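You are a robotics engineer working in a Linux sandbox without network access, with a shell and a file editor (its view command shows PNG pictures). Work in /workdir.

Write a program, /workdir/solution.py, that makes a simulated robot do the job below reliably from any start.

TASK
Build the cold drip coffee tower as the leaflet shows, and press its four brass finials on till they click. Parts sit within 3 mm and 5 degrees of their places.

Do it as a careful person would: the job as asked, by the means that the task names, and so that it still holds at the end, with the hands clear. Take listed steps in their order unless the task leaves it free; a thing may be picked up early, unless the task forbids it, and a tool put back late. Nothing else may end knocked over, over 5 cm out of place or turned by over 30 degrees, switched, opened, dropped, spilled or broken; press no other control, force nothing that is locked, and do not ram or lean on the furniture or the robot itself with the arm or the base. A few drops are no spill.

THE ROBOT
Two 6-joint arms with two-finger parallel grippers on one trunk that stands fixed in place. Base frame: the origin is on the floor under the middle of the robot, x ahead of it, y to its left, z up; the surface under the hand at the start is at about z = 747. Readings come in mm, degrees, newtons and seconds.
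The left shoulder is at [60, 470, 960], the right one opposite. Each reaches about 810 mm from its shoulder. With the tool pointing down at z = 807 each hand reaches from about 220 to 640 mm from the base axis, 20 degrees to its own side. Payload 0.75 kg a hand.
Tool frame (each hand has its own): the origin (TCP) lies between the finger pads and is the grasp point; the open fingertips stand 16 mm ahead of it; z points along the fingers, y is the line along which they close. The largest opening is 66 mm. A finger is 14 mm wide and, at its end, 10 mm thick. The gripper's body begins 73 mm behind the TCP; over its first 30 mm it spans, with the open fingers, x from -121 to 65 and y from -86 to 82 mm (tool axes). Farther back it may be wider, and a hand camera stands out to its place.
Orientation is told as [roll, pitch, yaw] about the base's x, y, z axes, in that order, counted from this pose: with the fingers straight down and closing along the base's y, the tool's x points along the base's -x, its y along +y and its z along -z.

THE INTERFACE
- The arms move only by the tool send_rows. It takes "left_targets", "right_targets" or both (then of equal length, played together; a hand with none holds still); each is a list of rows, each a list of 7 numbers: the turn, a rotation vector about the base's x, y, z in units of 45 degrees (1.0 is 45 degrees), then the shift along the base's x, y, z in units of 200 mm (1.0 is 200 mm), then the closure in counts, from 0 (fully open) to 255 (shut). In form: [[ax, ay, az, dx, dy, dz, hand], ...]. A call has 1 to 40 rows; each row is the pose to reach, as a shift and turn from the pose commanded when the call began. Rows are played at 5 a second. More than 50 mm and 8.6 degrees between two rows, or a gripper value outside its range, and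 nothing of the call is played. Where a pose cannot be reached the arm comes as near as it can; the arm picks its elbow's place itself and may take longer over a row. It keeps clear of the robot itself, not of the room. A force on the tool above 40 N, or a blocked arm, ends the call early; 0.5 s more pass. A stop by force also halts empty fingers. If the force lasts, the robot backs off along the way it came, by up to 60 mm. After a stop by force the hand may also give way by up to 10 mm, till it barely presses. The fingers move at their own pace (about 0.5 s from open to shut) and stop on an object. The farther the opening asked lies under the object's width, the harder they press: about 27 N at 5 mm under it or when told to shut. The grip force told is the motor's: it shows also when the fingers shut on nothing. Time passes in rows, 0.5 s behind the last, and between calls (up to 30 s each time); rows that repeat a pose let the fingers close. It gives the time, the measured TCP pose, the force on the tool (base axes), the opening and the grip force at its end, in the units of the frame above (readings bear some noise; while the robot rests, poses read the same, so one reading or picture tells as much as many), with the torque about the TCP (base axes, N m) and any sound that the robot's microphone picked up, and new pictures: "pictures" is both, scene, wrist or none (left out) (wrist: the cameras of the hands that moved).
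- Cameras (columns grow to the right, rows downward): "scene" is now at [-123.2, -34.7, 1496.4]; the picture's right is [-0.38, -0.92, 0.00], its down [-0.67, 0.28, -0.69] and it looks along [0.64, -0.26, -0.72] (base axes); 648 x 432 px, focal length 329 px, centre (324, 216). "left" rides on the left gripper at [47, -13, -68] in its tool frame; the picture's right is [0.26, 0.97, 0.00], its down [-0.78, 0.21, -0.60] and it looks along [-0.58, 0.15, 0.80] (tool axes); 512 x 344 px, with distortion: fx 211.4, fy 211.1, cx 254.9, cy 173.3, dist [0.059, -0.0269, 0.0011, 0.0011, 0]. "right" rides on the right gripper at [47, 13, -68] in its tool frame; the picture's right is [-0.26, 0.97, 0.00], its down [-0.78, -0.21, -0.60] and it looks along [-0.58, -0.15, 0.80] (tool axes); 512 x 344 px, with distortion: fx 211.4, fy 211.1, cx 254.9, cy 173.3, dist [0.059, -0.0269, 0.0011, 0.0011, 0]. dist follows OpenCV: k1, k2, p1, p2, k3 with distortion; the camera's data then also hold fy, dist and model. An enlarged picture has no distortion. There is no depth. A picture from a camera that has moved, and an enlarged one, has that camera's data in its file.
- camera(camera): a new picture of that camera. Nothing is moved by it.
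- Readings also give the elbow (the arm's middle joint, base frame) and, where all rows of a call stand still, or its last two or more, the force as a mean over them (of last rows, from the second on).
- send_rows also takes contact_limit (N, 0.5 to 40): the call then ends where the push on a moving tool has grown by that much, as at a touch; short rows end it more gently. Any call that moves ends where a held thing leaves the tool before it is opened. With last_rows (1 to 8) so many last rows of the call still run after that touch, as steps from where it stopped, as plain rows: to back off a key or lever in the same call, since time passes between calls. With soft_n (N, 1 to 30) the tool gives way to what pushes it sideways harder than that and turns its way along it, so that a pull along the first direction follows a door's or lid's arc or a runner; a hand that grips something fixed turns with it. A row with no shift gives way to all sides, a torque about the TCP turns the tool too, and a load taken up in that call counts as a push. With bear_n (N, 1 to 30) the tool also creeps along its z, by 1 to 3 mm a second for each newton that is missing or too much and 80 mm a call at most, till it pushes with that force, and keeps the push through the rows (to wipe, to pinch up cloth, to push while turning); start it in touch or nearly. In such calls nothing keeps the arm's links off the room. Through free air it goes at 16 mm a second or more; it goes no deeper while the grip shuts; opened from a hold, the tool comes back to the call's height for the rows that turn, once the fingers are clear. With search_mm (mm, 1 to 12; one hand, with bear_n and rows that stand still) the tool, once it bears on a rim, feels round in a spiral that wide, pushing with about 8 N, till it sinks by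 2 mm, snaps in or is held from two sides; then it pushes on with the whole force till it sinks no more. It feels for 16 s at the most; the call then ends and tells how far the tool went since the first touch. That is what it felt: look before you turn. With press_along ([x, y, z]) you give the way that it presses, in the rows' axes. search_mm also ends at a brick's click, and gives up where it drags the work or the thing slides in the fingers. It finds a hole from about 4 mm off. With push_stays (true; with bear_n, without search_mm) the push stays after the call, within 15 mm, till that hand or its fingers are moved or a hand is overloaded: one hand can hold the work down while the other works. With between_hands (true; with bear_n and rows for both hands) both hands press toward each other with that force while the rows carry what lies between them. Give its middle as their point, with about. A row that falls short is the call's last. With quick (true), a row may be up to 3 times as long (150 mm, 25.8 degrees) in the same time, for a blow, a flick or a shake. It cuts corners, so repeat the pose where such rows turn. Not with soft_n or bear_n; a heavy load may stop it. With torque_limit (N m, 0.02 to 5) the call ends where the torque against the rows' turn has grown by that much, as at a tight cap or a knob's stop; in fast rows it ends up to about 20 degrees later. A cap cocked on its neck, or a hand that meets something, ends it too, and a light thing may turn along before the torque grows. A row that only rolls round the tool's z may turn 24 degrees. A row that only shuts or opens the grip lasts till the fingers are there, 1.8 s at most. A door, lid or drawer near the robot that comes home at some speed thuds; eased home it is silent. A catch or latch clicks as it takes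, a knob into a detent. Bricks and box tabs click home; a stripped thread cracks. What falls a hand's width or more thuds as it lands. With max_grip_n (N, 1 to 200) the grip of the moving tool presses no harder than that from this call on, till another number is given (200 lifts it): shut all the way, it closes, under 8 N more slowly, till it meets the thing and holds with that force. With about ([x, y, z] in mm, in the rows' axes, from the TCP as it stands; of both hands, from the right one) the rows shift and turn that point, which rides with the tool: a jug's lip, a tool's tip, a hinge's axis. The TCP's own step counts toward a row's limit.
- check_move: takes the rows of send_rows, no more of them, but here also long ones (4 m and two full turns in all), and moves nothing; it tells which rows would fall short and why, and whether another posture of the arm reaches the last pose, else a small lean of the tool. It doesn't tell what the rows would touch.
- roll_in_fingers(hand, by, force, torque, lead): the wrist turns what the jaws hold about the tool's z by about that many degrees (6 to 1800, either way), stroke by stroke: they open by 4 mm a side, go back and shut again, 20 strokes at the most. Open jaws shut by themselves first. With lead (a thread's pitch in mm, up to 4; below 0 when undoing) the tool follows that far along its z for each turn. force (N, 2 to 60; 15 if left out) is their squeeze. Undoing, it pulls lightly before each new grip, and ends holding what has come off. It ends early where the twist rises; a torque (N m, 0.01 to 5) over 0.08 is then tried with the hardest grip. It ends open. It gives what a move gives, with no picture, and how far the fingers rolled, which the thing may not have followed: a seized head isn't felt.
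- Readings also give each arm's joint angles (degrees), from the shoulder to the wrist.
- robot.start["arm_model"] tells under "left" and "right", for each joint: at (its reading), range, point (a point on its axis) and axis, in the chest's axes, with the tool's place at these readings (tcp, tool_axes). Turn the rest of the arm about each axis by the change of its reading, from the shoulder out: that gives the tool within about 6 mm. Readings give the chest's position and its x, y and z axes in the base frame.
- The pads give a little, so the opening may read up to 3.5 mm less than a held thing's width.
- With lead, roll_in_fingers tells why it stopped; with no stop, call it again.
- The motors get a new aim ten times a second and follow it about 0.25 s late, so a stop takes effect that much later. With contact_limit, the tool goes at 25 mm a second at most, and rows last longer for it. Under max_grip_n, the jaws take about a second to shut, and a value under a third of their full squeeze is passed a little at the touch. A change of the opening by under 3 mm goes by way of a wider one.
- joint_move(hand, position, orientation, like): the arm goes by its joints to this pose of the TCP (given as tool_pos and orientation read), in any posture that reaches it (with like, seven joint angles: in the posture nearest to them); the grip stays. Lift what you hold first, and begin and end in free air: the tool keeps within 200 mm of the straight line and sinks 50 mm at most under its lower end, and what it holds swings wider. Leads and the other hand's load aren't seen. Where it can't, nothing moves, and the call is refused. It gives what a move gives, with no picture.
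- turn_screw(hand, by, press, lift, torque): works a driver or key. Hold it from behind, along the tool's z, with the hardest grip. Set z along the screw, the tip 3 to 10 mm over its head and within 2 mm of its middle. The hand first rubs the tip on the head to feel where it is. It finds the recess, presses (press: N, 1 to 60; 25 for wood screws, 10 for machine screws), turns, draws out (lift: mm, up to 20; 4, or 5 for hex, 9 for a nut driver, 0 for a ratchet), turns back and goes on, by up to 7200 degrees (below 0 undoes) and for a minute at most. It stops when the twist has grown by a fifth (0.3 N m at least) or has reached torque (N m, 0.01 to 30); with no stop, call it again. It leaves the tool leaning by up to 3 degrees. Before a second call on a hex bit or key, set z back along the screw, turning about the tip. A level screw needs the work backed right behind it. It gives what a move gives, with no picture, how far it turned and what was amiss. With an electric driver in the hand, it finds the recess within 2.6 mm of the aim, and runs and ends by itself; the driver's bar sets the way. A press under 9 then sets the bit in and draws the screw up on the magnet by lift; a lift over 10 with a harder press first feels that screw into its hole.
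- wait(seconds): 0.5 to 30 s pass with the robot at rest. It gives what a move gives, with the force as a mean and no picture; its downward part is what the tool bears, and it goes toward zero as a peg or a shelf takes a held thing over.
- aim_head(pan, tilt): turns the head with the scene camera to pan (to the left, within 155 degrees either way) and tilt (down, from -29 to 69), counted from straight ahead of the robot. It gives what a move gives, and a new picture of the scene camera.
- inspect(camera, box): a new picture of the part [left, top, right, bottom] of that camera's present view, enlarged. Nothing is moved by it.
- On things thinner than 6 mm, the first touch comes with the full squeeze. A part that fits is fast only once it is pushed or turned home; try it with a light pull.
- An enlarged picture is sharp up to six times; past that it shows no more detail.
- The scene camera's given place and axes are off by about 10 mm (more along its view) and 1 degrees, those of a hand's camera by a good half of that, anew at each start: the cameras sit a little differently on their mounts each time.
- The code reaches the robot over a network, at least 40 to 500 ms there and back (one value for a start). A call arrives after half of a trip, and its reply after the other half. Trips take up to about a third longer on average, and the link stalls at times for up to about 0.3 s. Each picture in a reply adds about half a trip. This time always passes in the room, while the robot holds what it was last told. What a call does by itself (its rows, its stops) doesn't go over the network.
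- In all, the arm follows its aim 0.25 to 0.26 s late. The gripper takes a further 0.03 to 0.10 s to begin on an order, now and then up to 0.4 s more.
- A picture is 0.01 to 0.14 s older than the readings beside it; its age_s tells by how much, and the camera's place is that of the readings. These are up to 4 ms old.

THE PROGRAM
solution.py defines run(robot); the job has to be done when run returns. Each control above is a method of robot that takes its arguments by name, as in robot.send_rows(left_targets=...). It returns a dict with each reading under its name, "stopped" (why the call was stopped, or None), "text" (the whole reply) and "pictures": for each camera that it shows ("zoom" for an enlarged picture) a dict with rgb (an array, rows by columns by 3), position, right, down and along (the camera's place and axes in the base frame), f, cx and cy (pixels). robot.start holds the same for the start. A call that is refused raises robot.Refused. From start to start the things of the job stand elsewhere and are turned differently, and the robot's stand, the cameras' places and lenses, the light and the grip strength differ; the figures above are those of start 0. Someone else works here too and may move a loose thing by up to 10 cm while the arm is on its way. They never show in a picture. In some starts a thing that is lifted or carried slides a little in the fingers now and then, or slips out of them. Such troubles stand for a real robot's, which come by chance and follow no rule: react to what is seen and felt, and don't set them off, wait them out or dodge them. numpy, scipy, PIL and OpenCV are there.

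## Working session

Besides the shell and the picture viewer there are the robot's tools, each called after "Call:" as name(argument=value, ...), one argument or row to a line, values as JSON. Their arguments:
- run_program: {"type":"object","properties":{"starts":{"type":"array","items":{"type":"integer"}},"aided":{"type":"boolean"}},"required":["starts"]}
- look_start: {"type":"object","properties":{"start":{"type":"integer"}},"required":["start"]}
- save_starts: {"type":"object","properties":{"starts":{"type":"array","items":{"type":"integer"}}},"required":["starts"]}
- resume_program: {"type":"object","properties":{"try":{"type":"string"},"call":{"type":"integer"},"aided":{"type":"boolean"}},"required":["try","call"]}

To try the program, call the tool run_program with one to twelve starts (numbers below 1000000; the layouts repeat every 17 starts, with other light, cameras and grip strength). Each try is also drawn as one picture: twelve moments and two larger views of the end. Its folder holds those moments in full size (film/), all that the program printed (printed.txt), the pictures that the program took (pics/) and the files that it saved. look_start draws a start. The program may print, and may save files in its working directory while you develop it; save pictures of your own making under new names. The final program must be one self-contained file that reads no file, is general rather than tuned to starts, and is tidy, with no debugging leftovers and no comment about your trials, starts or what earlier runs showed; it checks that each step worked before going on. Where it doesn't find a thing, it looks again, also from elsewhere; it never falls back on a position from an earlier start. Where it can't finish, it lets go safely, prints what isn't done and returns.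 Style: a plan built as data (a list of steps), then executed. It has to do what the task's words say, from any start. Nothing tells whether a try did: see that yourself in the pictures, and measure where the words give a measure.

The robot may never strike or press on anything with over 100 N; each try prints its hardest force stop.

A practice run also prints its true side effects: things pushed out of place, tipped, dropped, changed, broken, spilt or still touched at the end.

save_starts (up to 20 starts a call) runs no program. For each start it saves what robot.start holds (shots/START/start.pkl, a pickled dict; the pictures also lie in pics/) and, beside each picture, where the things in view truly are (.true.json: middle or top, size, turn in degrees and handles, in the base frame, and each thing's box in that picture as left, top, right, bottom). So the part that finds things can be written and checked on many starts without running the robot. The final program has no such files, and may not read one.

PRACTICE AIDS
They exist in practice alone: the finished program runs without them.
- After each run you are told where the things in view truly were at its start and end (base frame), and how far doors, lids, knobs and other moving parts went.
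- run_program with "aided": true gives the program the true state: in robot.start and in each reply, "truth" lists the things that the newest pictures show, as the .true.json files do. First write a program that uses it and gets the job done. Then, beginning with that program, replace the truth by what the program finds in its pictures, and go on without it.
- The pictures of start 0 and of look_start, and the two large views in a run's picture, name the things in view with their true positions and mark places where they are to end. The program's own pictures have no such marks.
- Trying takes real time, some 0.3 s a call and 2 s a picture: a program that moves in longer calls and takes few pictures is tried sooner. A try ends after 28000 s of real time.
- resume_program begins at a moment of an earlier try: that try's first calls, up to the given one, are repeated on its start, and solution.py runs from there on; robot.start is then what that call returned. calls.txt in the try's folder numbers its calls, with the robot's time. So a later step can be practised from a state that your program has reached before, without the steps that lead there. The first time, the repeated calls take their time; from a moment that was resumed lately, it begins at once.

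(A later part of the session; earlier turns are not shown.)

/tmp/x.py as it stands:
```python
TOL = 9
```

Call:
run_program(
  starts=[102,103,104,105,106,107,108,109],
)

```text
start 102: the program ran to its end; ended at 1350 s after 790 calls; force stops 0; side effects: none; picture: runs/022_start102/film.png
truly, at the start (base frame, mm): tower base middle [418.0, -111.0, 765.0], turned 102.0 degrees; long pillar middle [614.0, -304.0, 823.0], turned -90.0 degrees; short pillar middle [562.0, -305.0, 799.0], turned -90.0 degrees; long pillar middle [614.0, -354.0, 823.0], turned -90.0 degrees; short pillar middle [562.0, -355.0, 799.0], turned -90.0 degrees; long pillar middle [614.0, -404.0, 823.0], turned -90.0 degrees; short pillar middle [562.0, -405.0, 799.0], turned -90.0 degrees; long pillar middle [615.0, -454.0, 823.0], turned -90.0 degrees; short pillar middle [563.0, -455.0, 799.0], turned -90.0 degrees; square wooden plate middle [385.0, 72.0, 766.0], turned -88.0 degrees; square wooden plate middle [545.0, 78.0, 766.0], turned -88.0 degrees; small glass carafe middle [298.0, -554.0, 779.0], turned 147.0 degrees; coffee chamber middle [592.0, -178.0, 784.0], turned -43.0 degrees; white filter middle [325.0, -326.0, 770.0], turned 116.0 degrees; blue water jar middle [454.0, -379.0, 819.0], turned -95.0 degrees; wooden jar lid middle [471.0, -534.0, 760.0], turned 165.0 degrees
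truly, at the end (base frame, mm): tower base middle [418.0, -111.0, 765.0], turned 102.0 degrees; long pillar middle [381.0, -168.0, 833.0], turned -59.0 degrees; short pillar middle [382.0, -168.0, 925.0], turned -59.0 degrees; long pillar middle [361.0, -75.0, 833.0], turned -74.0 degrees; short pillar middle [361.0, -75.0, 925.0], turned -96.0 degrees; short pillar middle [476.0, -148.0, 925.0], turned -98.0 degrees; long pillar middle [455.0, -54.0, 833.0], turned -74.0 degrees; short pillar middle [455.0, -54.0, 925.0], turned -88.0 degrees; square wooden plate middle [418.0, -111.0, 878.0], turned -168.0 degrees; square wooden plate middle [418.0, -111.0, 954.0], turned -78.0 degrees; small glass carafe middle [418.0, -110.0, 799.0], turned -140.0 degrees; coffee chamber middle [417.0, -110.0, 876.0], turned -21.0 degrees; white filter middle [418.0, -110.0, 884.0], turned 149.0 degrees; blue water jar middle [420.0, -111.0, 973.0], turned -59.0 degrees; wooden jar lid middle [420.0, -110.0, 1025.0], turned 168.0 degrees; drip needle middle [420.0, -111.0, 1001.0], turned -49.0 degrees
The tower is built.
calls 790 t 1350.3 cpu 269 MB 198

start 103: the program ran to its end; ended at 1166 s after 734 calls; force stops 0; side effects: none; picture: runs/022_start103/film.png
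truly, at the start (base frame, mm): tower base middle [477.0, 60.0, 765.0], turned -69.0 degrees; long pillar middle [647.0, -108.0, 823.0], turned -93.0 degrees; short pillar middle [595.0, -105.0, 799.0], turned -93.0 degrees; long pillar middle [644.0, -158.0, 823.0], turned -93.0 degrees; short pillar middle [593.0, -155.0, 799.0], turned -93.0 degrees; long pillar middle [642.0, -208.0, 823.0], turned -93.0 degrees; short pillar middle [590.0, -205.0, 799.0], turned -93.0 degrees; long pillar middle [639.0, -258.0, 823.0], turned -93.0 degrees; short pillar middle [587.0, -255.0, 799.0], turned -93.0 degrees; square wooden plate middle [480.0, 244.0, 766.0], turned -83.0 degrees; square wooden plate middle [639.0, 264.0, 766.0], turned -83.0 degrees; small glass carafe middle [507.0, -396.0, 779.0], turned -173.0 degrees; coffee chamber middle [719.0, -269.0, 784.0], turned -85.0 degrees; white filter middle [360.0, -86.0, 770.0], turned -1.0 degrees; blue water jar middle [463.0, -193.0, 819.0], turned -105.0 degrees; wooden jar lid middle [642.0, -365.0, 760.0], turned -180.0 degrees
truly, at the end (base frame, mm): tower base middle [477.0, 60.0, 765.0], turned -69.0 degrees; long pillar middle [505.0, 122.0, 833.0], turned -49.0 degrees; short pillar middle [540.0, 33.0, 925.0], turned -59.0 degrees; long pillar middle [450.0, -2.0, 833.0], turned -70.0 degrees; short pillar middle [451.0, -2.0, 925.0], turned -39.0 degrees; long pillar middle [416.0, 88.0, 833.0], turned -59.0 degrees; short pillar middle [416.0, 88.0, 925.0], turned -118.0 degrees; short pillar middle [505.0, 122.0, 926.0], turned -128.0 degrees; square wooden plate middle [477.0, 60.0, 878.0], turned -69.0 degrees; square wooden plate middle [479.0, 61.0, 954.0], turned -69.0 degrees; small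 glass carafe middle [478.0, 60.0, 799.0], turned -111.0 degrees; coffee chamber middle [477.0, 61.0, 876.0], turned -53.0 degrees; white filter middle [478.0, 61.0, 884.0], turned 13.0 degrees; blue water jar middle [480.0, 62.0, 973.0], turned -19.0 degrees; wooden jar lid middle [480.0, 62.0, 1025.0], turned -60.0 degrees; drip needle middle [481.0, 61.0, 1001.0], turned -79.0 degrees
The tower is built.
calls 734 t 1165.8 cpu 237 MB 223

start 104: the program ran to its end; ended at 867 s after 355 calls; force stops 0; side effects: none; picture: runs/022_start104/film.png
truly, at the start (base frame, mm): tower base middle [436.0, -54.0, 765.0], turned 14.0 degrees; long pillar middle [729.0, -185.0, 823.0], turned -108.0 degrees; short pillar middle [680.0, -168.0, 799.0], turned -108.0 degrees; long pillar middle [713.0, -232.0, 823.0], turned -108.0 degrees; short pillar middle [664.0, -216.0, 799.0], turned -108.0 degrees; long pillar middle [698.0, -280.0, 823.0], turned -108.0 degrees; short pillar middle [648.0, -263.0, 799.0], turned -108.0 degrees; long pillar middle [682.0, -327.0, 823.0], turned -108.0 degrees; short pillar middle [633.0, -311.0, 799.0], turned -108.0 degrees; square wooden plate middle [385.0, 179.0, 766.0], turned -86.0 degrees; square wooden plate middle [545.0, 191.0, 766.0], turned -86.0 degrees; small glass carafe middle [447.0, -457.0, 779.0], turned -152.0 degrees; coffee chamber middle [582.0, 13.0, 784.0], turned -157.0 degrees; white filter middle [358.0, -225.0, 770.0], turned 14.0 degrees; blue water jar middle [479.0, -307.0, 819.0], turned -100.0 degrees; wooden jar lid middle [369.0, -341.0, 760.0], turned -71.0 degrees
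truly, at the end (base frame, mm): tower base middle [436.0, -54.0, 765.0], turned 14.0 degrees; long pillar middle [401.0, -113.0, 833.0], turned -15.0 degrees; short pillar middle [679.0, -169.0, 799.0], turned -109.0 degrees; long pillar middle [378.0, -20.0, 833.0], turned -65.0 degrees; short pillar middle [663.0, -216.0, 799.0], turned -109.0 degrees; long pillar middle [494.0, -89.0, 833.0], turned -75.0 degrees; short pillar middle [647.0, -264.0, 799.0], turned -109.0 degrees; long pillar middle [471.0, 4.0, 833.0], turned -65.0 degrees; short pillar middle [631.0, -311.0, 799.0], turned -109.0 degrees; square wooden plate middle [385.0, 179.0, 766.0], turned -86.0 degrees; square wooden plate middle [436.0, -54.0, 878.0], turned -166.0 degrees; small glass carafe middle [437.0, -53.0, 799.0], turned -117.0 degrees; coffee chamber middle [434.0, -50.0, 894.0], turned -130.0 degrees; white filter middle [430.0, -46.0, 900.0], turned 50.0 degrees; blue water jar middle [479.0, -307.0, 819.0], turned -100.0 degrees; wooden jar lid middle [369.0, -341.0, 760.0], turned -71.0 degrees
Setback: the filter does not sit right.
Setback: no way was found to grasp the filter.
Setback: no way was found to grasp the filter.
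Setback: no way was found to grasp the filter.
Setback: no way was found to grasp the filter.
Setback: no way was found to grasp the filter.
Giving up, as there were too many setbacks. Not done: filter, short pillars, upper plate, finials, water jar, lid, needle.
calls 355 t 866.9 cpu 268 MB 197

start 105: the program ran to its end; ended at 1415 s after 817 calls; force stops 0; side effects: none; picture: runs/022_start105/film.png
truly, at the start (base frame, mm): tower base middle [430.0, -30.0, 765.0], turned -90.0 degrees; long pillar middle [743.0, -104.0, 823.0], turned -94.0 degrees; short pillar middle [692.0, -101.0, 799.0], turned -94.0 degrees; long pillar middle [740.0, -154.0, 823.0], turned -94.0 degrees; short pillar middle [688.0, -151.0, 799.0], turned -94.0 degrees; long pillar middle [737.0, -204.0, 823.0], turned -94.0 degrees; short pillar middle [685.0, -201.0, 799.0], turned -94.0 degrees; long pillar middle [734.0, -254.0, 823.0], turned -94.0 degrees; short pillar middle [682.0, -251.0, 799.0], turned -94.0 degrees; square wooden plate middle [374.0, 247.0, 766.0], turned -98.0 degrees; square wooden plate middle [532.0, 226.0, 766.0], turned -98.0 degrees; small glass carafe middle [349.0, -341.0, 779.0], turned -127.0 degrees; coffee chamber middle [302.0, 24.0, 784.0], turned -117.0 degrees; white filter middle [487.0, 105.0, 770.0], turned -2.0 degrees; blue water jar middle [510.0, -306.0, 819.0], turned -72.0 degrees; wooden jar lid middle [383.0, -174.0, 760.0], turned -93.0 degrees
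truly, at the end (base frame, mm): tower base middle [430.0, -30.0, 765.0], turned -90.0 degrees; long pillar middle [382.0, -78.0, 833.0], turned -71.0 degrees; short pillar middle [382.0, -79.0, 925.0], turned -144.0 degrees; short pillar middle [478.0, -78.0, 925.0], turned -82.0 degrees; long pillar middle [382.0, 18.0, 833.0], turned -119.0 degrees; short pillar middle [382.0, 17.0, 925.0], turned -66.0 degrees; long pillar middle [478.0, 18.0, 833.0], turned -62.0 degrees; short pillar middle [478.0, 18.0, 925.0], turned -59.0 degrees; square wooden plate middle [430.0, -30.0, 954.0], turned -180.0 degrees; square wooden plate middle [430.0, -30.0, 878.0], turned 180.0 degrees; small glass carafe middle [431.0, -29.0, 799.0], turned -118.0 degrees; coffee chamber middle [431.0, -29.0, 876.0], turned -98.0 degrees; white filter middle [431.0, -29.0, 884.0], turned -2.0 degrees; blue water jar middle [430.0, -31.0, 973.0], turned -42.0 degrees; wooden jar lid middle [430.0, -31.0, 1025.0], turned -65.0 degrees; drip needle middle [430.0, -31.0, 1001.0], turned -21.0 degrees
The tower is built.
calls 817 t 1414.5 cpu 237 MB 196

start 106: the program ran to its end; ended at 1270 s after 774 calls; force stops 0; side effects: none; picture: runs/022_start106/film.png
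truly, at the start (base frame, mm): tower base middle [488.0, 68.0, 765.0], turned -146.0 degrees; long pillar middle [664.0, -86.0, 823.0], turned -90.0 degrees; short pillar middle [612.0, -86.0, 799.0], turned -90.0 degrees; long pillar middle [664.0, -136.0, 823.0], turned -90.0 degrees; short pillar middle [612.0, -136.0, 799.0], turned -90.0 degrees; long pillar middle [664.0, -186.0, 823.0], turned -90.0 degrees; short pillar middle [612.0, -186.0, 799.0], turned -90.0 degrees; long pillar middle [664.0, -236.0, 823.0], turned -90.0 degrees; short pillar middle [612.0, -236.0, 799.0], turned -90.0 degrees; square wooden plate middle [367.0, 279.0, 766.0], turned -97.0 degrees; square wooden plate middle [526.0, 260.0, 766.0], turned -97.0 degrees; small glass carafe middle [353.0, -375.0, 779.0], turned -70.0 degrees; coffee chamber middle [611.0, -332.0, 784.0], turned 135.0 degrees; white filter middle [536.0, -102.0, 770.0], turned 108.0 degrees; blue water jar middle [417.0, -235.0, 819.0], turned -86.0 degrees; wooden jar lid middle [316.0, -86.0, 760.0], turned -27.0 degrees
truly, at the end (base frame, mm): tower base middle [488.0, 68.0, 765.0], turned -146.0 degrees; long pillar middle [501.0, 135.0, 833.0], turned -46.0 degrees; short pillar middle [476.0, 2.0, 925.0], turned -87.0 degrees; long pillar middle [476.0, 2.0, 833.0], turned -78.0 degrees; short pillar middle [422.0, 81.0, 925.0], turned -66.0 degrees; long pillar middle [422.0, 81.0, 833.0], turned -67.0 degrees; long pillar middle [555.0, 55.0, 833.0], turned -75.0 degrees; short pillar middle [501.0, 134.0, 925.0], turned -51.0 degrees; square wooden plate middle [488.0, 68.0, 878.0], turned -146.0 degrees; square wooden plate middle [488.0, 68.0, 954.0], turned -146.0 degrees; small glass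 carafe middle [489.0, 69.0, 799.0], turned -31.0 degrees; coffee chamber middle [488.0, 68.0, 876.0], turned 158.0 degrees; white filter middle [489.0, 69.0, 884.0], turned 102.0 degrees; blue water jar middle [489.0, 69.0, 973.0], turned -37.0 degrees; wooden jar lid middle [490.0, 69.0, 1025.0], turned -5.0 degrees; drip needle middle [490.0, 69.0, 1001.0], turned -65.0 degrees
Setback: the carafe is not where it was.
The tower is built.
calls 774 t 1270.4 cpu 254 MB 196

start 107: the program ran to its end; ended at 1189 s after 756 calls; force stops 0; side effects: none; picture: runs/022_start107/film.png
truly, at the start (base frame, mm): tower base middle [424.0, 62.0, 765.0], turned 36.0 degrees; long pillar middle [635.0, -50.0, 823.0], turned -85.0 degrees; short pillar middle [583.0, -55.0, 799.0], turned -85.0 degrees; long pillar middle [639.0, -100.0, 823.0], turned -85.0 degrees; short pillar middle [588.0, -105.0, 799.0], turned -85.0 degrees; long pillar middle [644.0, -150.0, 823.0], turned -85.0 degrees; short pillar middle [592.0, -154.0, 799.0], turned -85.0 degrees; long pillar middle [649.0, -200.0, 823.0], turned -85.0 degrees; short pillar middle [597.0, -204.0, 799.0], turned -85.0 degrees; square wooden plate middle [408.0, 306.0, 766.0], turned -89.0 degrees; square wooden plate middle [568.0, 310.0, 766.0], turned -89.0 degrees; small glass carafe middle [311.0, -323.0, 779.0], turned 59.0 degrees; coffee chamber middle [555.0, -319.0, 784.0], turned -176.0 degrees; white filter middle [347.0, -242.0, 770.0], turned -97.0 degrees; blue water jar middle [444.0, -206.0, 819.0], turned -95.0 degrees; wooden jar lid middle [316.0, -139.0, 760.0], turned -97.0 degrees
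truly, at the end (base frame, mm): tower base middle [424.0, 63.0, 765.0], turned 36.0 degrees; long pillar middle [414.0, -4.0, 833.0], turned -74.0 degrees; short pillar middle [414.0, -4.0, 925.0], turned -65.0 degrees; long pillar middle [357.0, 74.0, 833.0], turned -63.0 degrees; short pillar middle [357.0, 74.0, 925.0], turned -64.0 degrees; long pillar middle [435.0, 130.0, 833.0], turned -52.0 degrees; short pillar middle [435.0, 130.0, 925.0], turned -123.0 degrees; square wooden plate middle [425.0, 63.0, 954.0], turned -144.0 degrees; square wooden plate middle [424.0, 63.0, 878.0], turned -144.0 degrees; small glass carafe middle [424.0, 64.0, 799.0], turned 146.0 degrees; coffee chamber middle [425.0, 63.0, 876.0], turned -140.0 degrees; white filter middle [424.0, 62.0, 884.0], turned -71.0 degrees; blue water jar middle [426.0, 64.0, 973.0], turned -4.0 degrees; wooden jar lid middle [427.0, 64.0, 1025.0], turned -68.0 degrees; drip needle middle [427.0, 64.0, 1001.0], turned -75.0 degrees; brass finial middle [435.0, 130.0, 969.0], turned -156.0 degrees
The tower is built.
calls 756 t 1188.7 cpu 234 MB 197

start 108: the program ran to its end; ended at 811 s after 368 calls; force stops 3, the hardest at 40 N; side effects: none; picture: runs/022_start108/film.png
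truly, at the start (base frame, mm): tower base middle [459.0, 74.0, 765.0], turned -180.0 degrees; long pillar middle [657.0, -126.0, 823.0], turned -84.0 degrees; short pillar middle [605.0, -132.0, 799.0], turned -84.0 degrees; long pillar middle [663.0, -176.0, 823.0], turned -84.0 degrees; short pillar middle [611.0, -182.0, 799.0], turned -84.0 degrees; long pillar middle [668.0, -226.0, 823.0], turned -84.0 degrees; short pillar middle [617.0, -231.0, 799.0], turned -84.0 degrees; long pillar middle [674.0, -275.0, 823.0], turned -84.0 degrees; short pillar middle [622.0, -281.0, 799.0], turned -84.0 degrees; square wooden plate middle [440.0, 244.0, 766.0], turned -92.0 degrees; square wooden plate middle [600.0, 239.0, 766.0], turned -92.0 degrees; small glass carafe middle [400.0, -289.0, 779.0], turned 25.0 degrees; coffee chamber middle [305.0, -197.0, 784.0], turned 58.0 degrees; white filter middle [461.0, -404.0, 770.0], turned -95.0 degrees; blue water jar middle [509.0, -276.0, 819.0], turned -92.0 degrees; wooden jar lid middle [384.0, -441.0, 760.0], turned -4.0 degrees
truly, at the end (base frame, mm): tower base middle [459.0, 74.0, 765.0], turned -180.0 degrees; long pillar middle [507.0, 122.0, 833.0], turned -39.0 degrees; short pillar middle [605.0, -133.0, 799.0], turned -84.0 degrees; long pillar middle [411.0, 26.0, 833.0], turned -60.0 degrees; short pillar middle [610.0, -182.0, 799.0], turned -84.0 degrees; long pillar middle [507.0, 26.0, 833.0], turned -60.0 degrees; short pillar middle [615.0, -232.0, 799.0], turned -84.0 degrees; long pillar middle [411.0, 122.0, 833.0], turned -40.0 degrees; short pillar middle [620.0, -282.0, 799.0], turned -84.0 degrees; square wooden plate middle [440.0, 244.0, 766.0], turned -92.0 degrees; square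 wooden plate middle [459.0, 74.0, 878.0], turned -90.0 degrees; small glass carafe middle [460.0, 75.0, 799.0], turned 24.0 degrees; coffee chamber middle [301.0, -181.0, 784.0], turned 59.0 degrees; white filter middle [461.0, -404.0, 770.0], turned -95.0 degrees; blue water jar middle [509.0, -276.0, 819.0], turned -92.0 degrees; wooden jar lid middle [384.0, -441.0, 760.0], turned -4.0 degrees
Setback: the fingers missed the right place on the chamber.
Setback: the fingers missed the right place on the chamber.
Setback: the left arm was stopped: stopped in row 9 (left hand): the arm was blocked (hand on the other arm); the commanded pose is now the measured one.
Setback: the left arm was stopped: stopped in row 14 (left hand): the force on the tool passed its limit at 40 N (the readings are from after the stop) (hand on the other arm); the commanded pose is now the measured one.
Giving up, as the left arm was stopped: stopped in row 6 (left hand): the force on the tool passed its limit at 40 N (the readings are from after the stop) (hand on the other arm); the commanded pose is now the measured one. Not done: coffee chamber, filter, short pillars, upper plate, finials, water jar, lid, needle.
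calls 368 t 810.8 cpu 111 MB 196

start 109: the program ran to its end; ended at 1420 s after 814 calls; force stops 0; side effects: none; picture: runs/022_start109/film.png
truly, at the start (base frame, mm): tower base middle [431.0, -8.0, 765.0], turned 76.0 degrees; long pillar middle [635.0, -195.0, 823.0], turned -90.0 degrees; short pillar middle [583.0, -195.0, 799.0], turned -90.0 degrees; long pillar middle [635.0, -245.0, 823.0], turned -90.0 degrees; short pillar middle [583.0, -245.0, 799.0], turned -90.0 degrees; long pillar middle [635.0, -295.0, 823.0], turned -90.0 degrees; short pillar middle [583.0, -295.0, 799.0], turned -90.0 degrees; long pillar middle [635.0, -345.0, 823.0], turned -90.0 degrees; short pillar middle [583.0, -345.0, 799.0], turned -90.0 degrees; square wooden plate middle [408.0, 185.0, 766.0], turned -87.0 degrees; square wooden plate middle [568.0, 193.0, 766.0], turned -87.0 degrees; small glass carafe middle [380.0, -236.0, 779.0], turned 120.0 degrees; coffee chamber middle [465.0, -416.0, 784.0], turned 12.0 degrees; white filter middle [625.0, -64.0, 770.0], turned -2.0 degrees; blue water jar middle [505.0, -296.0, 819.0], turned -90.0 degrees; wooden jar lid middle [590.0, 15.0, 760.0], turned 91.0 degrees
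truly, at the end (base frame, mm): tower base middle [431.0, -7.0, 765.0], turned 76.0 degrees; long pillar middle [373.0, -42.0, 833.0], turned -71.0 degrees; short pillar middle [490.0, 27.0, 925.0], turned -6.0 degrees; short pillar middle [465.0, -65.0, 925.0], turned -5.0 degrees; long pillar middle [396.0, 51.0, 833.0], turned -75.0 degrees; short pillar middle [373.0, -41.0, 925.0], turned -34.0 degrees; short pillar middle [396.0, 52.0, 925.0], turned -123.0 degrees; square wooden plate middle [431.0, -7.0, 954.0], turned -15.0 degrees; square wooden plate middle [431.0, -6.0, 878.0], turned -104.0 degrees; small glass carafe middle [431.0, -7.0, 799.0], turned 106.0 degrees; coffee chamber middle [431.0, -7.0, 876.0], turned 47.0 degrees; white filter middle [430.0, -7.0, 884.0], turned -6.0 degrees; blue water jar middle [431.0, -7.0, 973.0], turned -67.0 degrees; wooden jar lid middle [431.0, -7.0, 1025.0], turned 78.0 degrees; drip needle middle [431.0, -8.0, 1001.0], turned -113.0 degrees; brass finial middle [396.0, 52.0, 969.0], turned 175.0 degrees
Setback: the left arm was stopped: stopped in row 9 (left hand): the held thing left the tool; the commanded pose is now the measured one.
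The finial has slipped out.
The tower is built.
calls 814 t 1420.1 cpu 277 MB 197
```

```bash
cd /workdir
ls runs/022_start102 | head -60 | tr '\n' ' '; for s in 102 103 105 106 107 109; do echo == $s; grep -E "FREE|!!" runs/022_start$s/log.txt | awk '{$1="";$2="";print}' | cut -c1-75 | tail -n +1 | grep -vE "pillar" ; done
```

```text
calls.txt film film.png log.txt moves.pkl ov pics printed.txt solution.py state_0037.pkl state_0074.pkl state_0117.pkl state_0150.pkl state_0188.pkl state_0222.pkl state_0258.pkl state_0293.pkl state_0329.pkl state_0367.pkl state_0399.pkl state_0438.pkl state_0473.pkl state_0505.pkl state_0544.pkl state_0578.pkl state_0614.pkl state_0645.pkl state_0680.pkl state_0717.pkl state_0753.pkl state_0790.pkl == 102
  finial q0.81 part-seat [ 0.8 -0.6 -0.3] lean 1.7 corr [ 1.1 -0.1 -0.3 1. 
  carafe q0.78 part-seat [0.2 1.8 1.2] lean 1.2 corr [ 1.8 0.3 1.2 0.9 -0.7
  plate q0.63 part-seat [-0.1 0.7 0.5] lean 0.3 corr [ 0.2 -0.8 0.5 0.2 0.2
  chamber q0.79 part-seat [-0.3 0.1 0.8] lean 0.5 corr [-0.6 0.1 0.8 -0.4 -
  filter q0.79 part-seat [-0.3 1.1 -0.6] lean 1.4 corr [ 0.2 1.1 -0.6 1.3 0
  plate q0.49 part-seat [0.1 0.7 0.2] lean 0.6 corr [-0.7 0.2 0.2 0.3 -0.5 
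  finial q0.81 part-seat [ 0.7 -0.4 0.4] lean 2.0 corr [ 0.7 -0.2 0.4 -0.2 
  finial q0.75 part-seat [-0.1 0. 0.5] lean 0.7 corr [-0.2 -0. 0.5 0.5 -0.4
  finial q0.72 part-seat [-0.2 0.3 0.4] lean 1.4 corr [ 0.1 0.1 0.4 0.9 -1.
  finial q0.80 part-seat [0.3 0.5 0.1] lean 2.6 corr [ 0.3 -0.2 0.1 1.6 -2.
  jar q0.82 part-seat [ 1.9 -0.3 1.8] lean 0.9 corr [ 1.3 1.3 1.7 0.7 -0.5 
  lid q0.61 part-seat [-0.5 -0.3 0.7] lean 0.4 corr [-0.5 -0.3 0.8 -0.1 -0.
  needle q0.77 part-seat [-1.6 1.4 3.2] lean 1.4 corr [-2.2 -0.2 3.2 -0.1 1
== 103
  carafe q0.76 part-seat [0.7 1. 1.3] lean 0.6 corr [ 1.2 -0.2 1.3 0.5 -0.3
  plate q0.48 part-seat [-0.3 -0.4 0.4] lean 0.4 corr [-0.1 -0.6 0.4 0.3 -0
  chamber q0.86 part-seat [-0. 0.6 0.7] lean 0.5 corr [ 0.1 0. 0.6 -0.4 -0.
  filter q0.78 part-seat [-0.2 -0.6 -0.8] lean 1.3 corr [-0.2 -0.5 -0.8 -0.
  plate q0.42 part-seat [ 0.3 -0.1 0.8] lean 0.8 corr [0.1 0.2 0.8 0.8 0. 0
  finial q0.78 part-seat [ 0.5 -0.2 -0.4] lean 2.2 corr [ 0.9 0.1 -0.4 1.1 
  finial q0.75 part-seat [-0.1 0.2 0.6] lean 2.0 corr [ 0.1 0.1 0.6 1.5 -1.
  finial q0.71 part-seat [ 0.2 -0.2 0.3] lean 1.1 corr [ 0.1 -0.1 0.3 -1.1 
  finial q0.77 part-seat [ 0.2 -0.2 0.2] lean 1.0 corr [ 0.5 -0.5 0.1 -1. -
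  jar q0.82 part-seat [1.8 0.8 1.3] lean 1.0 corr [ 1.1 1.3 1.2 0.3 -1. 0. 
  lid q0.58 part-seat [0.2 0.3 0.8] lean 0.1 corr [ 0.1 -0.4 0.9 -0.1 0.1 0
  needle q0.59 part-seat [ 0.3 -1.3 3.2] lean 0.5 corr [ 1.7 -0.5 3.1 -0.3 
== 105
  carafe q0.79 part-seat [0.6 1.4 1.2] lean 1.0 corr [ 0.8 1.3 1.2 0.9 0.3 
  plate q0.57 part-seat [ 0.3 -0.6 0.8] lean 0.2 corr [ 0. 0.2 0.8 -0.1 0.2
  chamber q0.71 part-seat [0.6 0.5 0.8] lean 0.3 corr [ 0.2 0.1 0.7 -0.4 -0
  filter q0.75 part-seat [-0. 0.1 -0.7] lean 1.1 corr [-0.1 0.3 -0.8 -0.4 0
  plate q0.58 part-seat [-0.4 0.1 0.2] lean 0.1 corr [ 0.4 -0. 0.2 -0. 0.2 
  finial q0.74 part-seat [ 0.5 -0. 0.3] lean 1.5 corr [ 0.1 -0.4 0.3 -1.5 -
  finial q0.71 part-seat [ 0.7 0.5 -0.1] lean 1.9 corr [ 0.3 0.8 -0. 2. -1.
  finial q0.76 part-seat [0.7 0.8 0.2] lean 4.4 corr [ 0.8 0.7 0.2 2.9 -3.6
  finial q0.79 part-seat [0.2 0. 0.7] lean 2.4 corr [ 0.4 -0.4 0.7 -1.2 -2.
  jar q0.77 part-seat [-0.7 -0.9 1.3] lean 1.6 corr [-0. -1.2 1.3 -1.2 0.6 
  lid q0.63 part-seat [-0.6 -0.4 0.9] lean 0.0 corr [-0.8 -0.3 1. -0.2 -0.3
  needle q0.76 part-seat [-2. 0.2 2.9] lean 1.2 corr [-1.8 -0.4 2.9 -0. 0.9
== 106
  in pick the carafe is not where it was
  in bring the carafe is not where it was
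  carafe q0.80 part-seat [0.3 0.8 1.1] lean 1.1 corr [0.8 0.4 1.1 1.1 0.2 0
  plate q0.47 part-seat [ 1.1 -0.7 -0.7] lean 0.4 corr [-0.4 1. -0.7 -0.3 0
  chamber q0.68 part-seat [0.8 0.1 1.1] lean 0.4 corr [ 0.6 -0.2 1.2 -0.3 -
  filter q0.84 part-seat [-0.2 1.1 -0.7] lean 0.5 corr [-0.2 1.1 -0.8 -0.2 
  plate q0.41 part-seat [-0.2 -0.2 0.3] lean 0.2 corr [ 0.4 -0.1 0.3 -0.1 0
  finial q0.78 part-seat [ 0.3 0.4 -0.1] lean 0.2 corr [ 0.2 0.4 -0.1 -0.1 
  finial q0.79 part-seat [-0.2 0.4 0.2] lean 1.5 corr [ 0.2 0.1 0.2 1.5 -0.
  finial q0.79 part-seat [ 0.5 -0.2 0.7] lean 1.8 corr [ 0.5 0.1 0.7 0. -2.
  finial q0.78 part-seat [-0.1 -0.1 0.5] lean 1.5 corr [-0. -0.3 0.4 -0.2 -
  jar q0.82 part-seat [1.1 0.7 1.7] lean 0.5 corr [ 0.5 1.2 1.7 -0.4 -0.3 -
  lid q0.63 part-seat [-0.2 -0.5 0.6] lean 0.1 corr [ 0.1 -0.3 0.8 -0.1 -0.
  needle q0.53 part-seat [0.1 0.7 3.7] lean 0.6 corr [-0.6 0.6 3.6 -0.1 0.5
== 107
  carafe q0.77 part-seat [-0.5 1.8 1.8] lean 1.0 corr [ 1.8 0.6 1.8 0.5 -0.
  plate q0.47 part-seat [-0.4 -0.2 0.2] lean 0.3 corr [ 0.6 -0.2 0.2 0. 0.2
  chamber q0.66 part-seat [1. 0.7 0.8] lean 0.4 corr [ 0.6 -0.2 0.9 -0.5 -0
  filter q0.86 part-seat [-0.4 -0. -0.8] lean 1.5 corr [-0.5 -0.8 -0.9 0.5 
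  plate q0.54 part-seat [ 1.5 0.5 -0.3] lean 0.4 corr [-1.4 0.5 -0.3 -0.1 0
  finial q0.80 part-seat [ 0.9 0.2 -0.2] lean 0.9 corr [ 0.7 0.5 -0.2 0.1 -
  finial q0.74 part-seat [-0.1 0.1 0.4] lean 1.6 corr [ 0.2 -0.2 0.4 0.5 -1
  finial q0.76 part-seat [ 0.4 -0.1 0.7] lean 2.8 corr [ 0.5 0.2 0.7 2. -2.
  finial q0.74 part-seat [0.3 0.3 0.5] lean 0.3 corr [ 0.2 0.5 0.5 0.3 -0.5
  jar q0.83 part-seat [ 1.1 -0. 1.9] lean 1.0 corr [ 1.2 0.1 2. -1.1 -0.2 -
  lid q0.71 part-seat [-0.2 -0.7 0.5] lean 0.0 corr [-0.3 -0.7 0.6 -0.2 -0.
  needle q0.88 part-seat [-0. 0.1 3. ] lean 0.8 corr [-0.1 -0.4 3. -0.2 0.4
== 109
  carafe q0.76 part-seat [-0. 1.4 1.5] lean 0.9 corr [-0.4 1.3 1.5 0.4 0.5 
  plate q0.59 part-seat [0.2 0.3 0. ] lean 0.2 corr [-0.7 -0.3 -0. -0.1 -0.
  chamber q0.68 part-seat [-0.4 -0.9 0.8] lean 0.5 corr [-1.7 -0.7 0.9 -0.6
  filter q0.81 part-seat [ 0.1 0. -0.7] lean 1.1 corr [ 0.1 0. -0.7 0.3 -1.
  plate q0.45 part-seat [ 0.9 -0.2 0.6] lean 0.3 corr [ 0.8 0. 0.6 0.1 -0.5
  in pick the left arm was stopped: stopped in row 9 (left hand): the held 
  in bring the left arm was stopped: stopped in row 9 (left hand): the held
  finial q0.79 part-seat [ 0.4 0.2 -0. ] lean 2.3 corr [-0. 0.4 0. 1.8 -1.6
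  finial q0.76 part-seat [0.1 0.5 0.2] lean 1.7 corr [ 0.1 0.5 0.2 1.7 -0. 
  finial q0.78 part-seat [-0.2 -0.1 0.8] lean 1.7 corr [-0.1 0. 0.9 1.6 -0.
  finial q0.73 part-seat [0.3 0.2 0.1] lean 1.2 corr [ 0.4 0.2 0.1 0. -1.4 
  jar q0.83 part-seat [-0.3 -0.3 1.4] lean 0.5 corr [ 0.3 -0.4 1.3 -0.1 -0.
  lid q0.65 part-seat [0.6 0.2 0.6] lean 0.1 corr [ 0.3 0.3 0.7 -0.1 -0.2 0
  needle q0.63 part-seat [-0.8 1.3 3.1] lean 1.1 corr [-0.4 -1.5 3. -0.6 0.
```

View /workdir/runs/022_start102/film.png

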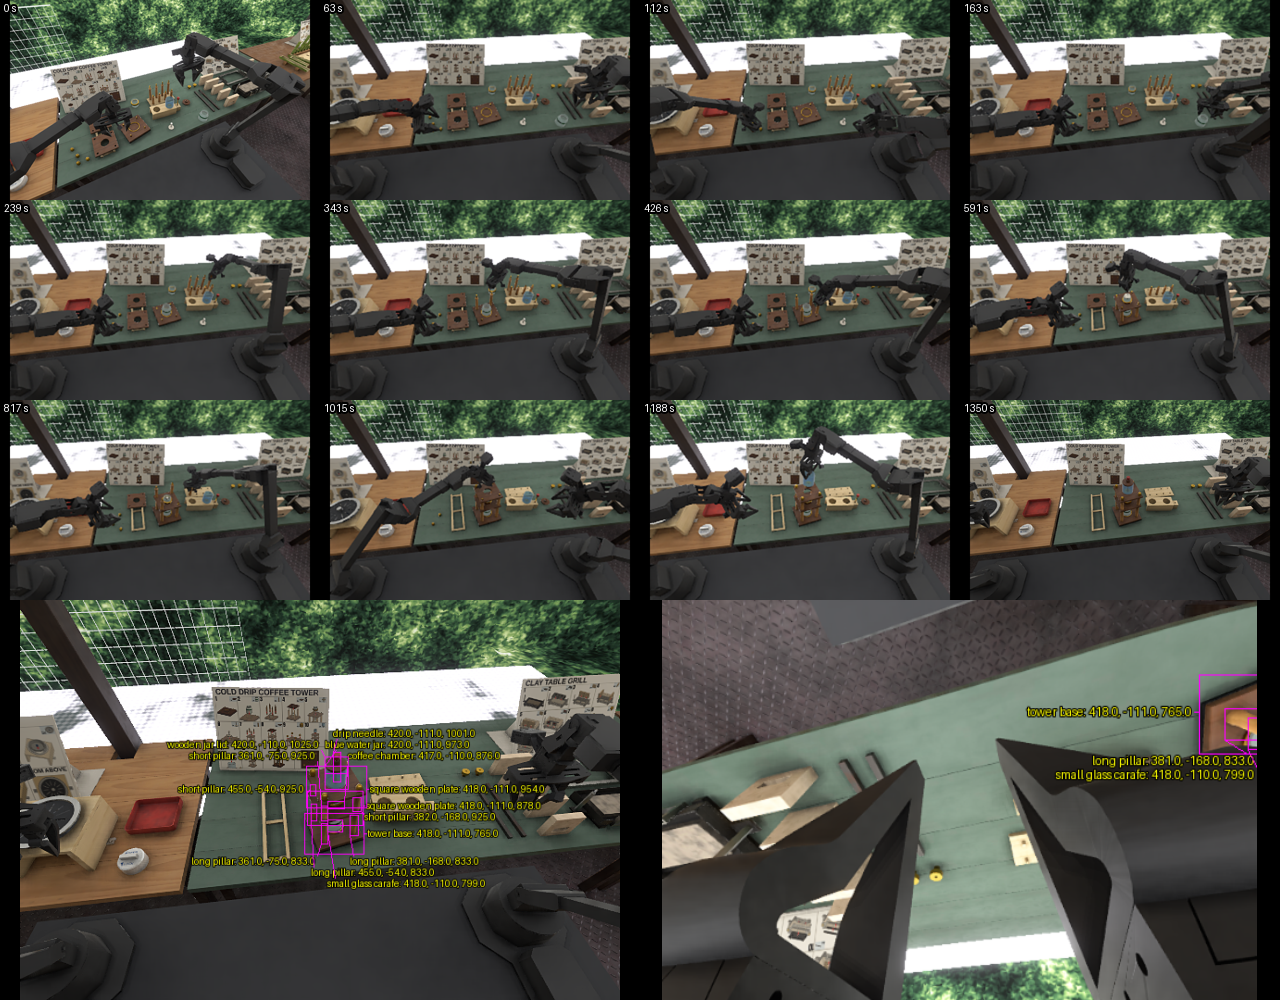

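```bash
cd /workdir; awk '/bring coffee/{p=1} p' runs/022_start104/log.txt | cut -c1-190 | head -75
```

```text
>> bring coffee chamber (cpu 100)
>> pick chamber left tilt 46 h 60 jaw 60 cost 4.7 at [582.8   9.7 747.3] (cpu 102)
#261 t532 send l x3 p[395.6 -68.8 931.1] F[  9.5 -15.    0.5] g60.1 0.1  
#262 t537 send l x18 p[580.6  14.4 863.3] F[-12.8   8.4   2.1] g60.1 0.0  
  [263] left f211: base 0.57/0.6/0.1 caraf 0.71/0.5/0.1 chamb 0.35/0.4/0.0 long 0.58/0.0/0.1
#264 t540 send l x8 p[583.9  13.8 844.9] F[ 3.9 -2.1  3.3] g60.1 0.1  
#265 t542 send l x4 p[580.9  14.3 840.3] F[ 3.1 -3.5  2.8] g60.1 0.0  
#266 t544 send l x5 p[581.8  13.6 840.9] F[-7.3  5.6  0.8] g60.1 0.0  
  [267] left f211: chamb 0.59/0.2/0.0
#268 t547 send l x6 p[582.6  13.3 828.6] F[-12.5   7.7   2.9] g60.1 0.1  
  [269] left f211: chamb 0.72/0.2/0.0
#270 t549 send l x4 p[583.6  13.2 827.2] F[ 5.4 -1.8  2.7] g60.1 0.1  
#271 t551 send l x4 p[582.9  13.8 825. ] F[ 6.6 -3.3  1.7] g60.1 0.2  
#272 t553 send l x4 p[580.6  15.3 819. ] F[-8.4  5.5  0.3] g60.1 0.1  
#273 t555 send l x5 p[581.5  13.9 824.8] F[-6.1  5.5  0.6] g60.1 0.1  
#274 t556 send l x4 p[581.5  13.8 824.8] F[-0.6  0.6  0.3] g60.1 0.1  
#275 t559 send l x8 p[581.5  13.8 824.8] F[-0.1 -0.9  0.8] g43.3 32.7  
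#276 t563 send l x14 p[581.   14.3 881.5] F[ 8.9 -6.9 -5.4] g43.3 32.1  
  [277] left f211: chamb 0.70/0.2/0.5
>> place chamber seat [437.2 -57.  838.4] (cpu 104)
#278 t568 send l x19 p[435.6 -54.3 981.2] F[ 1.5 -2.   3.2] g43.3 32.6  
  [279] right f556: base 0.70/0.1/0.0 plate 0.47/0.1/0.0 caraf 0.66/0.1/0.0 long 0.71/0.2/0.1 long 0.78/0.2/0.0 long 0.72/0.2/0.0 long 0.57/0.1/0.0 chamb 0.48/2.6/1.3
  [280] scene f1381: base 0.62/0.0/0.0 plate 0.39/0.0/0.0 caraf 0.87/0.0/0.0 long 0.59/0.1/0.0 long 0.41/0.2/0.1 long 0.47/0.0/0.0 long 0.67/0.2/0.3 chamb 0.65/1.8/0.5
  [281] left f211: plate 0.74/2.0/0.2 long 0.64/0.2/0.0 chamb 0.69/1.2/0.3
  == held chamber q0.69 part-seat [-0.  -1.8 63.3] lean 0.5 corr [ 0.3 -0.4  0.2 -0.2 -1.  -0.1]
#282 t574 send l x6 p[435.8 -54.1 968.6] F[-0.9  0.3  3.4] g43.3 32.9  
#283 t576 send l x4 p[435.4 -53.3 967.3] F[-0.2  0.4 -0.4] g43.3 32.4  
  [284] right f585: base 0.72/0.0/0.0 plate 0.45/0.1/0.0 caraf 0.68/0.0/0.0 long 0.69/0.1/0.0 long 0.75/0.0/0.0 long 0.74/0.1/0.0 chamb 0.55/0.4/0.3
  [285] scene f1466: base 0.62/0.0/0.0 plate 0.39/0.0/0.0 caraf 0.87/0.0/0.0 long 0.59/0.0/0.0 long 0.51/0.1/0.1 long 0.59/0.0/0.1 long 0.68/0.0/0.0 chamb 0.68/0.1/0.1
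  [286] left f211: plate 0.60/0.2/0.1 long 0.68/0.1/0.0 chamb 0.72/0.1/0.1
  == held chamber q0.72 part-seat [-0.9  0.1 51.6] lean 0.6 corr [ 0.   0.1  0.2  0.1 -0.7 -0. ]
#287 t580 send l x4 p[436.7 -53.  964.9] F[ 2.8 -4.1  2.8] g43.3 32.7  
#288 t582 send l x4 p[436.7 -52.5 963.2] F[1.1 0.  1.9] g43.3 32.2  
#289 t584 send l x4 p[436.9 -53.4 963.8] F[ 3.3 -4.2  1.9] g43.3 32.4  
#290 t586 send l x4 p[435.9 -52.9 962.1] F[ 2.1 -1.7  0.8] g43.3 32.4  
#291 t587 send l x4 p[435.8 -52.9 961.4] F[ 0.7 -2.9  1.5] g43.3 32.6  
#292 t591 send l x14 p[437.  -54.  916.9] F[ 0.9 -1.6  7. ] g43.3 32.3  
#293 t593 send l x5 p[438.  -54.9 917.4] F[ 2.7 -2.9 10.5] g43.3 32.3  
#294 t595 send l x5 p[437.1 -55.3 917.2] F[ 0.8 -3.4  9.5] g43.3 32.6  
  [295] right f722: base 0.68/0.2/0.0 plate 0.34/1.4/0.2 caraf 0.59/0.1/0.0 long 0.57/0.5/0.4 long 0.63/0.4/0.4 long 0.59/0.5/0.3 chamb 0.77/1.2/1.0
  [296] scene f1534: base 0.58/0.2/0.0 plate 0.43/0.5/0.2 caraf 0.85/0.2/0.1 long 0.52/0.3/0.1 long 0.47/0.0/0.0 long 0.50/0.1/0.1 long 0.61/0.4/0.1 chamb 0.59/0.6/0.1
  [297] left f211: plate 0.55/0.6/0.1 long 0.40/0.1/0.0 long 0.57/0.7/0.2 chamb 0.72/0.4/0.2
  == held chamber q0.77 part-seat [ 1.1 -0.1  1. ] lean 0.2 corr [-0.1  1.2  0.3  1.  -0.6  0.1]
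#298 t600 send l x6 p[438.  -54.3 916.8] F[ 4.8 -6.1  3.9] g43.3 32.7  
#299 t602 send l x3 p[437.2 -53.4 915. ] F[ 3.2 -4.   2.1] g60.0 0.1  
#300 t605 send l x10 p[437.  -51.9 949.1] F[-0.3  0.6 -5.6] g60.0 0.1  
  [301] right f864: base 0.68/0.3/0.1 plate 0.41/1.0/0.2 caraf 0.69/0.3/0.1 long 0.60/0.6/0.2 long 0.74/0.3/0.2 long 0.68/0.1/0.2 long 0.20/0.0/0.0 chamb 0.66/1.3/1.0
  [302] scene f1534: base 0.65/0.1/0.0 plate 0.42/0.1/0.0 caraf 0.86/0.2/0.1 long 0.57/0.2/0.1 long 0.51/0.1/0.2 long 0.51/0.4/0.1 long 0.68/0.3/0.1 chamb 0.71/1.0/0.1
  [303] left f211: plate 0.42/1.2/0.2 long 0.65/0.2/0.0 long 0.60/0.6/0.1 long 0.50/0.4/0.3 chamb 0.40/0.2/0.2
  == FREE chamber q0.71 part-seat [0.3 0.  0.4] lean 0.8 corr [-0.1  0.6  0.4 -0.7  0.4 -0. ]
>> bring filter (cpu 110)
#304 t613 send l x16 p[ 265.1  188.7 1020.2] F[ 5.3 -8.   0.7] g60.0 0.0  
#305 t615 send l x3 p[ 264.3  189.5 1019.3] F[ 3.6 -5.5 -1.8] g65.8 0.0  
>> pick filter right tilt 10 h 39.5 jaw 28.6 cost 1.5 at [ 357.9 -228.3  748.1] (cpu 110)
#306 t616 send r x3 p[ 230.7 -279.3 1016.9] F[ 0.8 -0.7 -0.8] g29.1 0.1  
#307 t620 send r x13 p[ 360.8 -227.3  841.6] F[-6.3 -5.6  0.3] g29.1 0.1  
  [308] right f211: stand 0.63/0.6/0.1 base 0.41/0.5/0.1 plate 0.40/0.1/0.0 lid 0.61/0.3/0.0 filte 0.72/0.1/0.0 long 0.67/0.1/0.0 needl 0.75/0.3/0.0
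#309 t624 send r x9 p[ 358.2 -225.6  815.9] F[1.4 1.1 4.4] g29.1 0.1  
#310 t626 send r x4 p[ 357.8 -226.8  814.8] F[1.8 2.3 3.2] g29.1 0.1  
#311 t627 send r x4 p[ 358.8 -227.1  814.9] F[0.2 0.9 0.5] g29.1 0.0  
  [312] right f211: filte 0.73/0.2/0.1
#313 t630 send r x5 p[ 359.8 -227.2  809. ] F[-1.5 -0.5  3.2] g29.1 0.1  
  [314] right f211: filte 0.71/0.1/0.1
#315 t632 send r x4 p[ 359.1 -228.3  805.2] F[2.  0.9 4.7] g29.1 0.0  
#316 t634 send r x4 p[ 358.3 -228.6  803.9] F[-0.9 -1.7  2.6] g29.1 0.0  
#317 t636 send r x6 p[ 359.1 -227.3  805.3] F[ 1.3  0.5 -5.7] g29.1 0.1  
#318 t638 send r x4 p[ 359.5 -227.   806. ] F[ 2.4  2.4 -2.1] g29.1 0.1  
#319 t641 send r x8 p[ 359.  -227.4  806.4] F[-2.2 -2.7  0.6] g10.4 30.2  
#320 t644 send r x12 p[ 359.3 -227.1  865.5] F[ 2.3  1.2 -5.8] g10.2 29.8  
  [321] right f211: filte 0.76/0.6/1.4
>> place filter seat [437.8 -57.3 861.2] (cpu 111)
#322 t649 send r x17 p[438.  -55.6 987. ] F[-12.  -13.2  -4.9] g10.2 29.9  
  [323] left f628: base 0.63/1.3/0.1 plate 0.58/1.0/0.1 caraf 0.79/0.3/0.1 chamb 0.79/0.4/0.1 long 0.65/0.2/0.1 long 0.67/0.2/0.1 long 0.48/0.3/0.2 long 0.59/0.6/0.1 filte 0.75/0.9/2.0
  [324] scene f1534: base 0.69/0.0/0.0 plate 0.40/0.0/0.0 caraf 0.86/0.1/0.1 chamb 0.57/0.0/0.0 long 0.59/0.1/0.0 long 0.59/0.0/0.0 long 0.50/0.0/0.0 long 0.65/0.1/0.1 filte 0.68/0.8/0.3
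  [325] right f211: plate 0.75/0.9/0.1 chamb 0.67/0.0/0.0 long 0.49/0.1/0.0 long 0.59/0.1/0.0 filte 0.53/0.1/0.2
```

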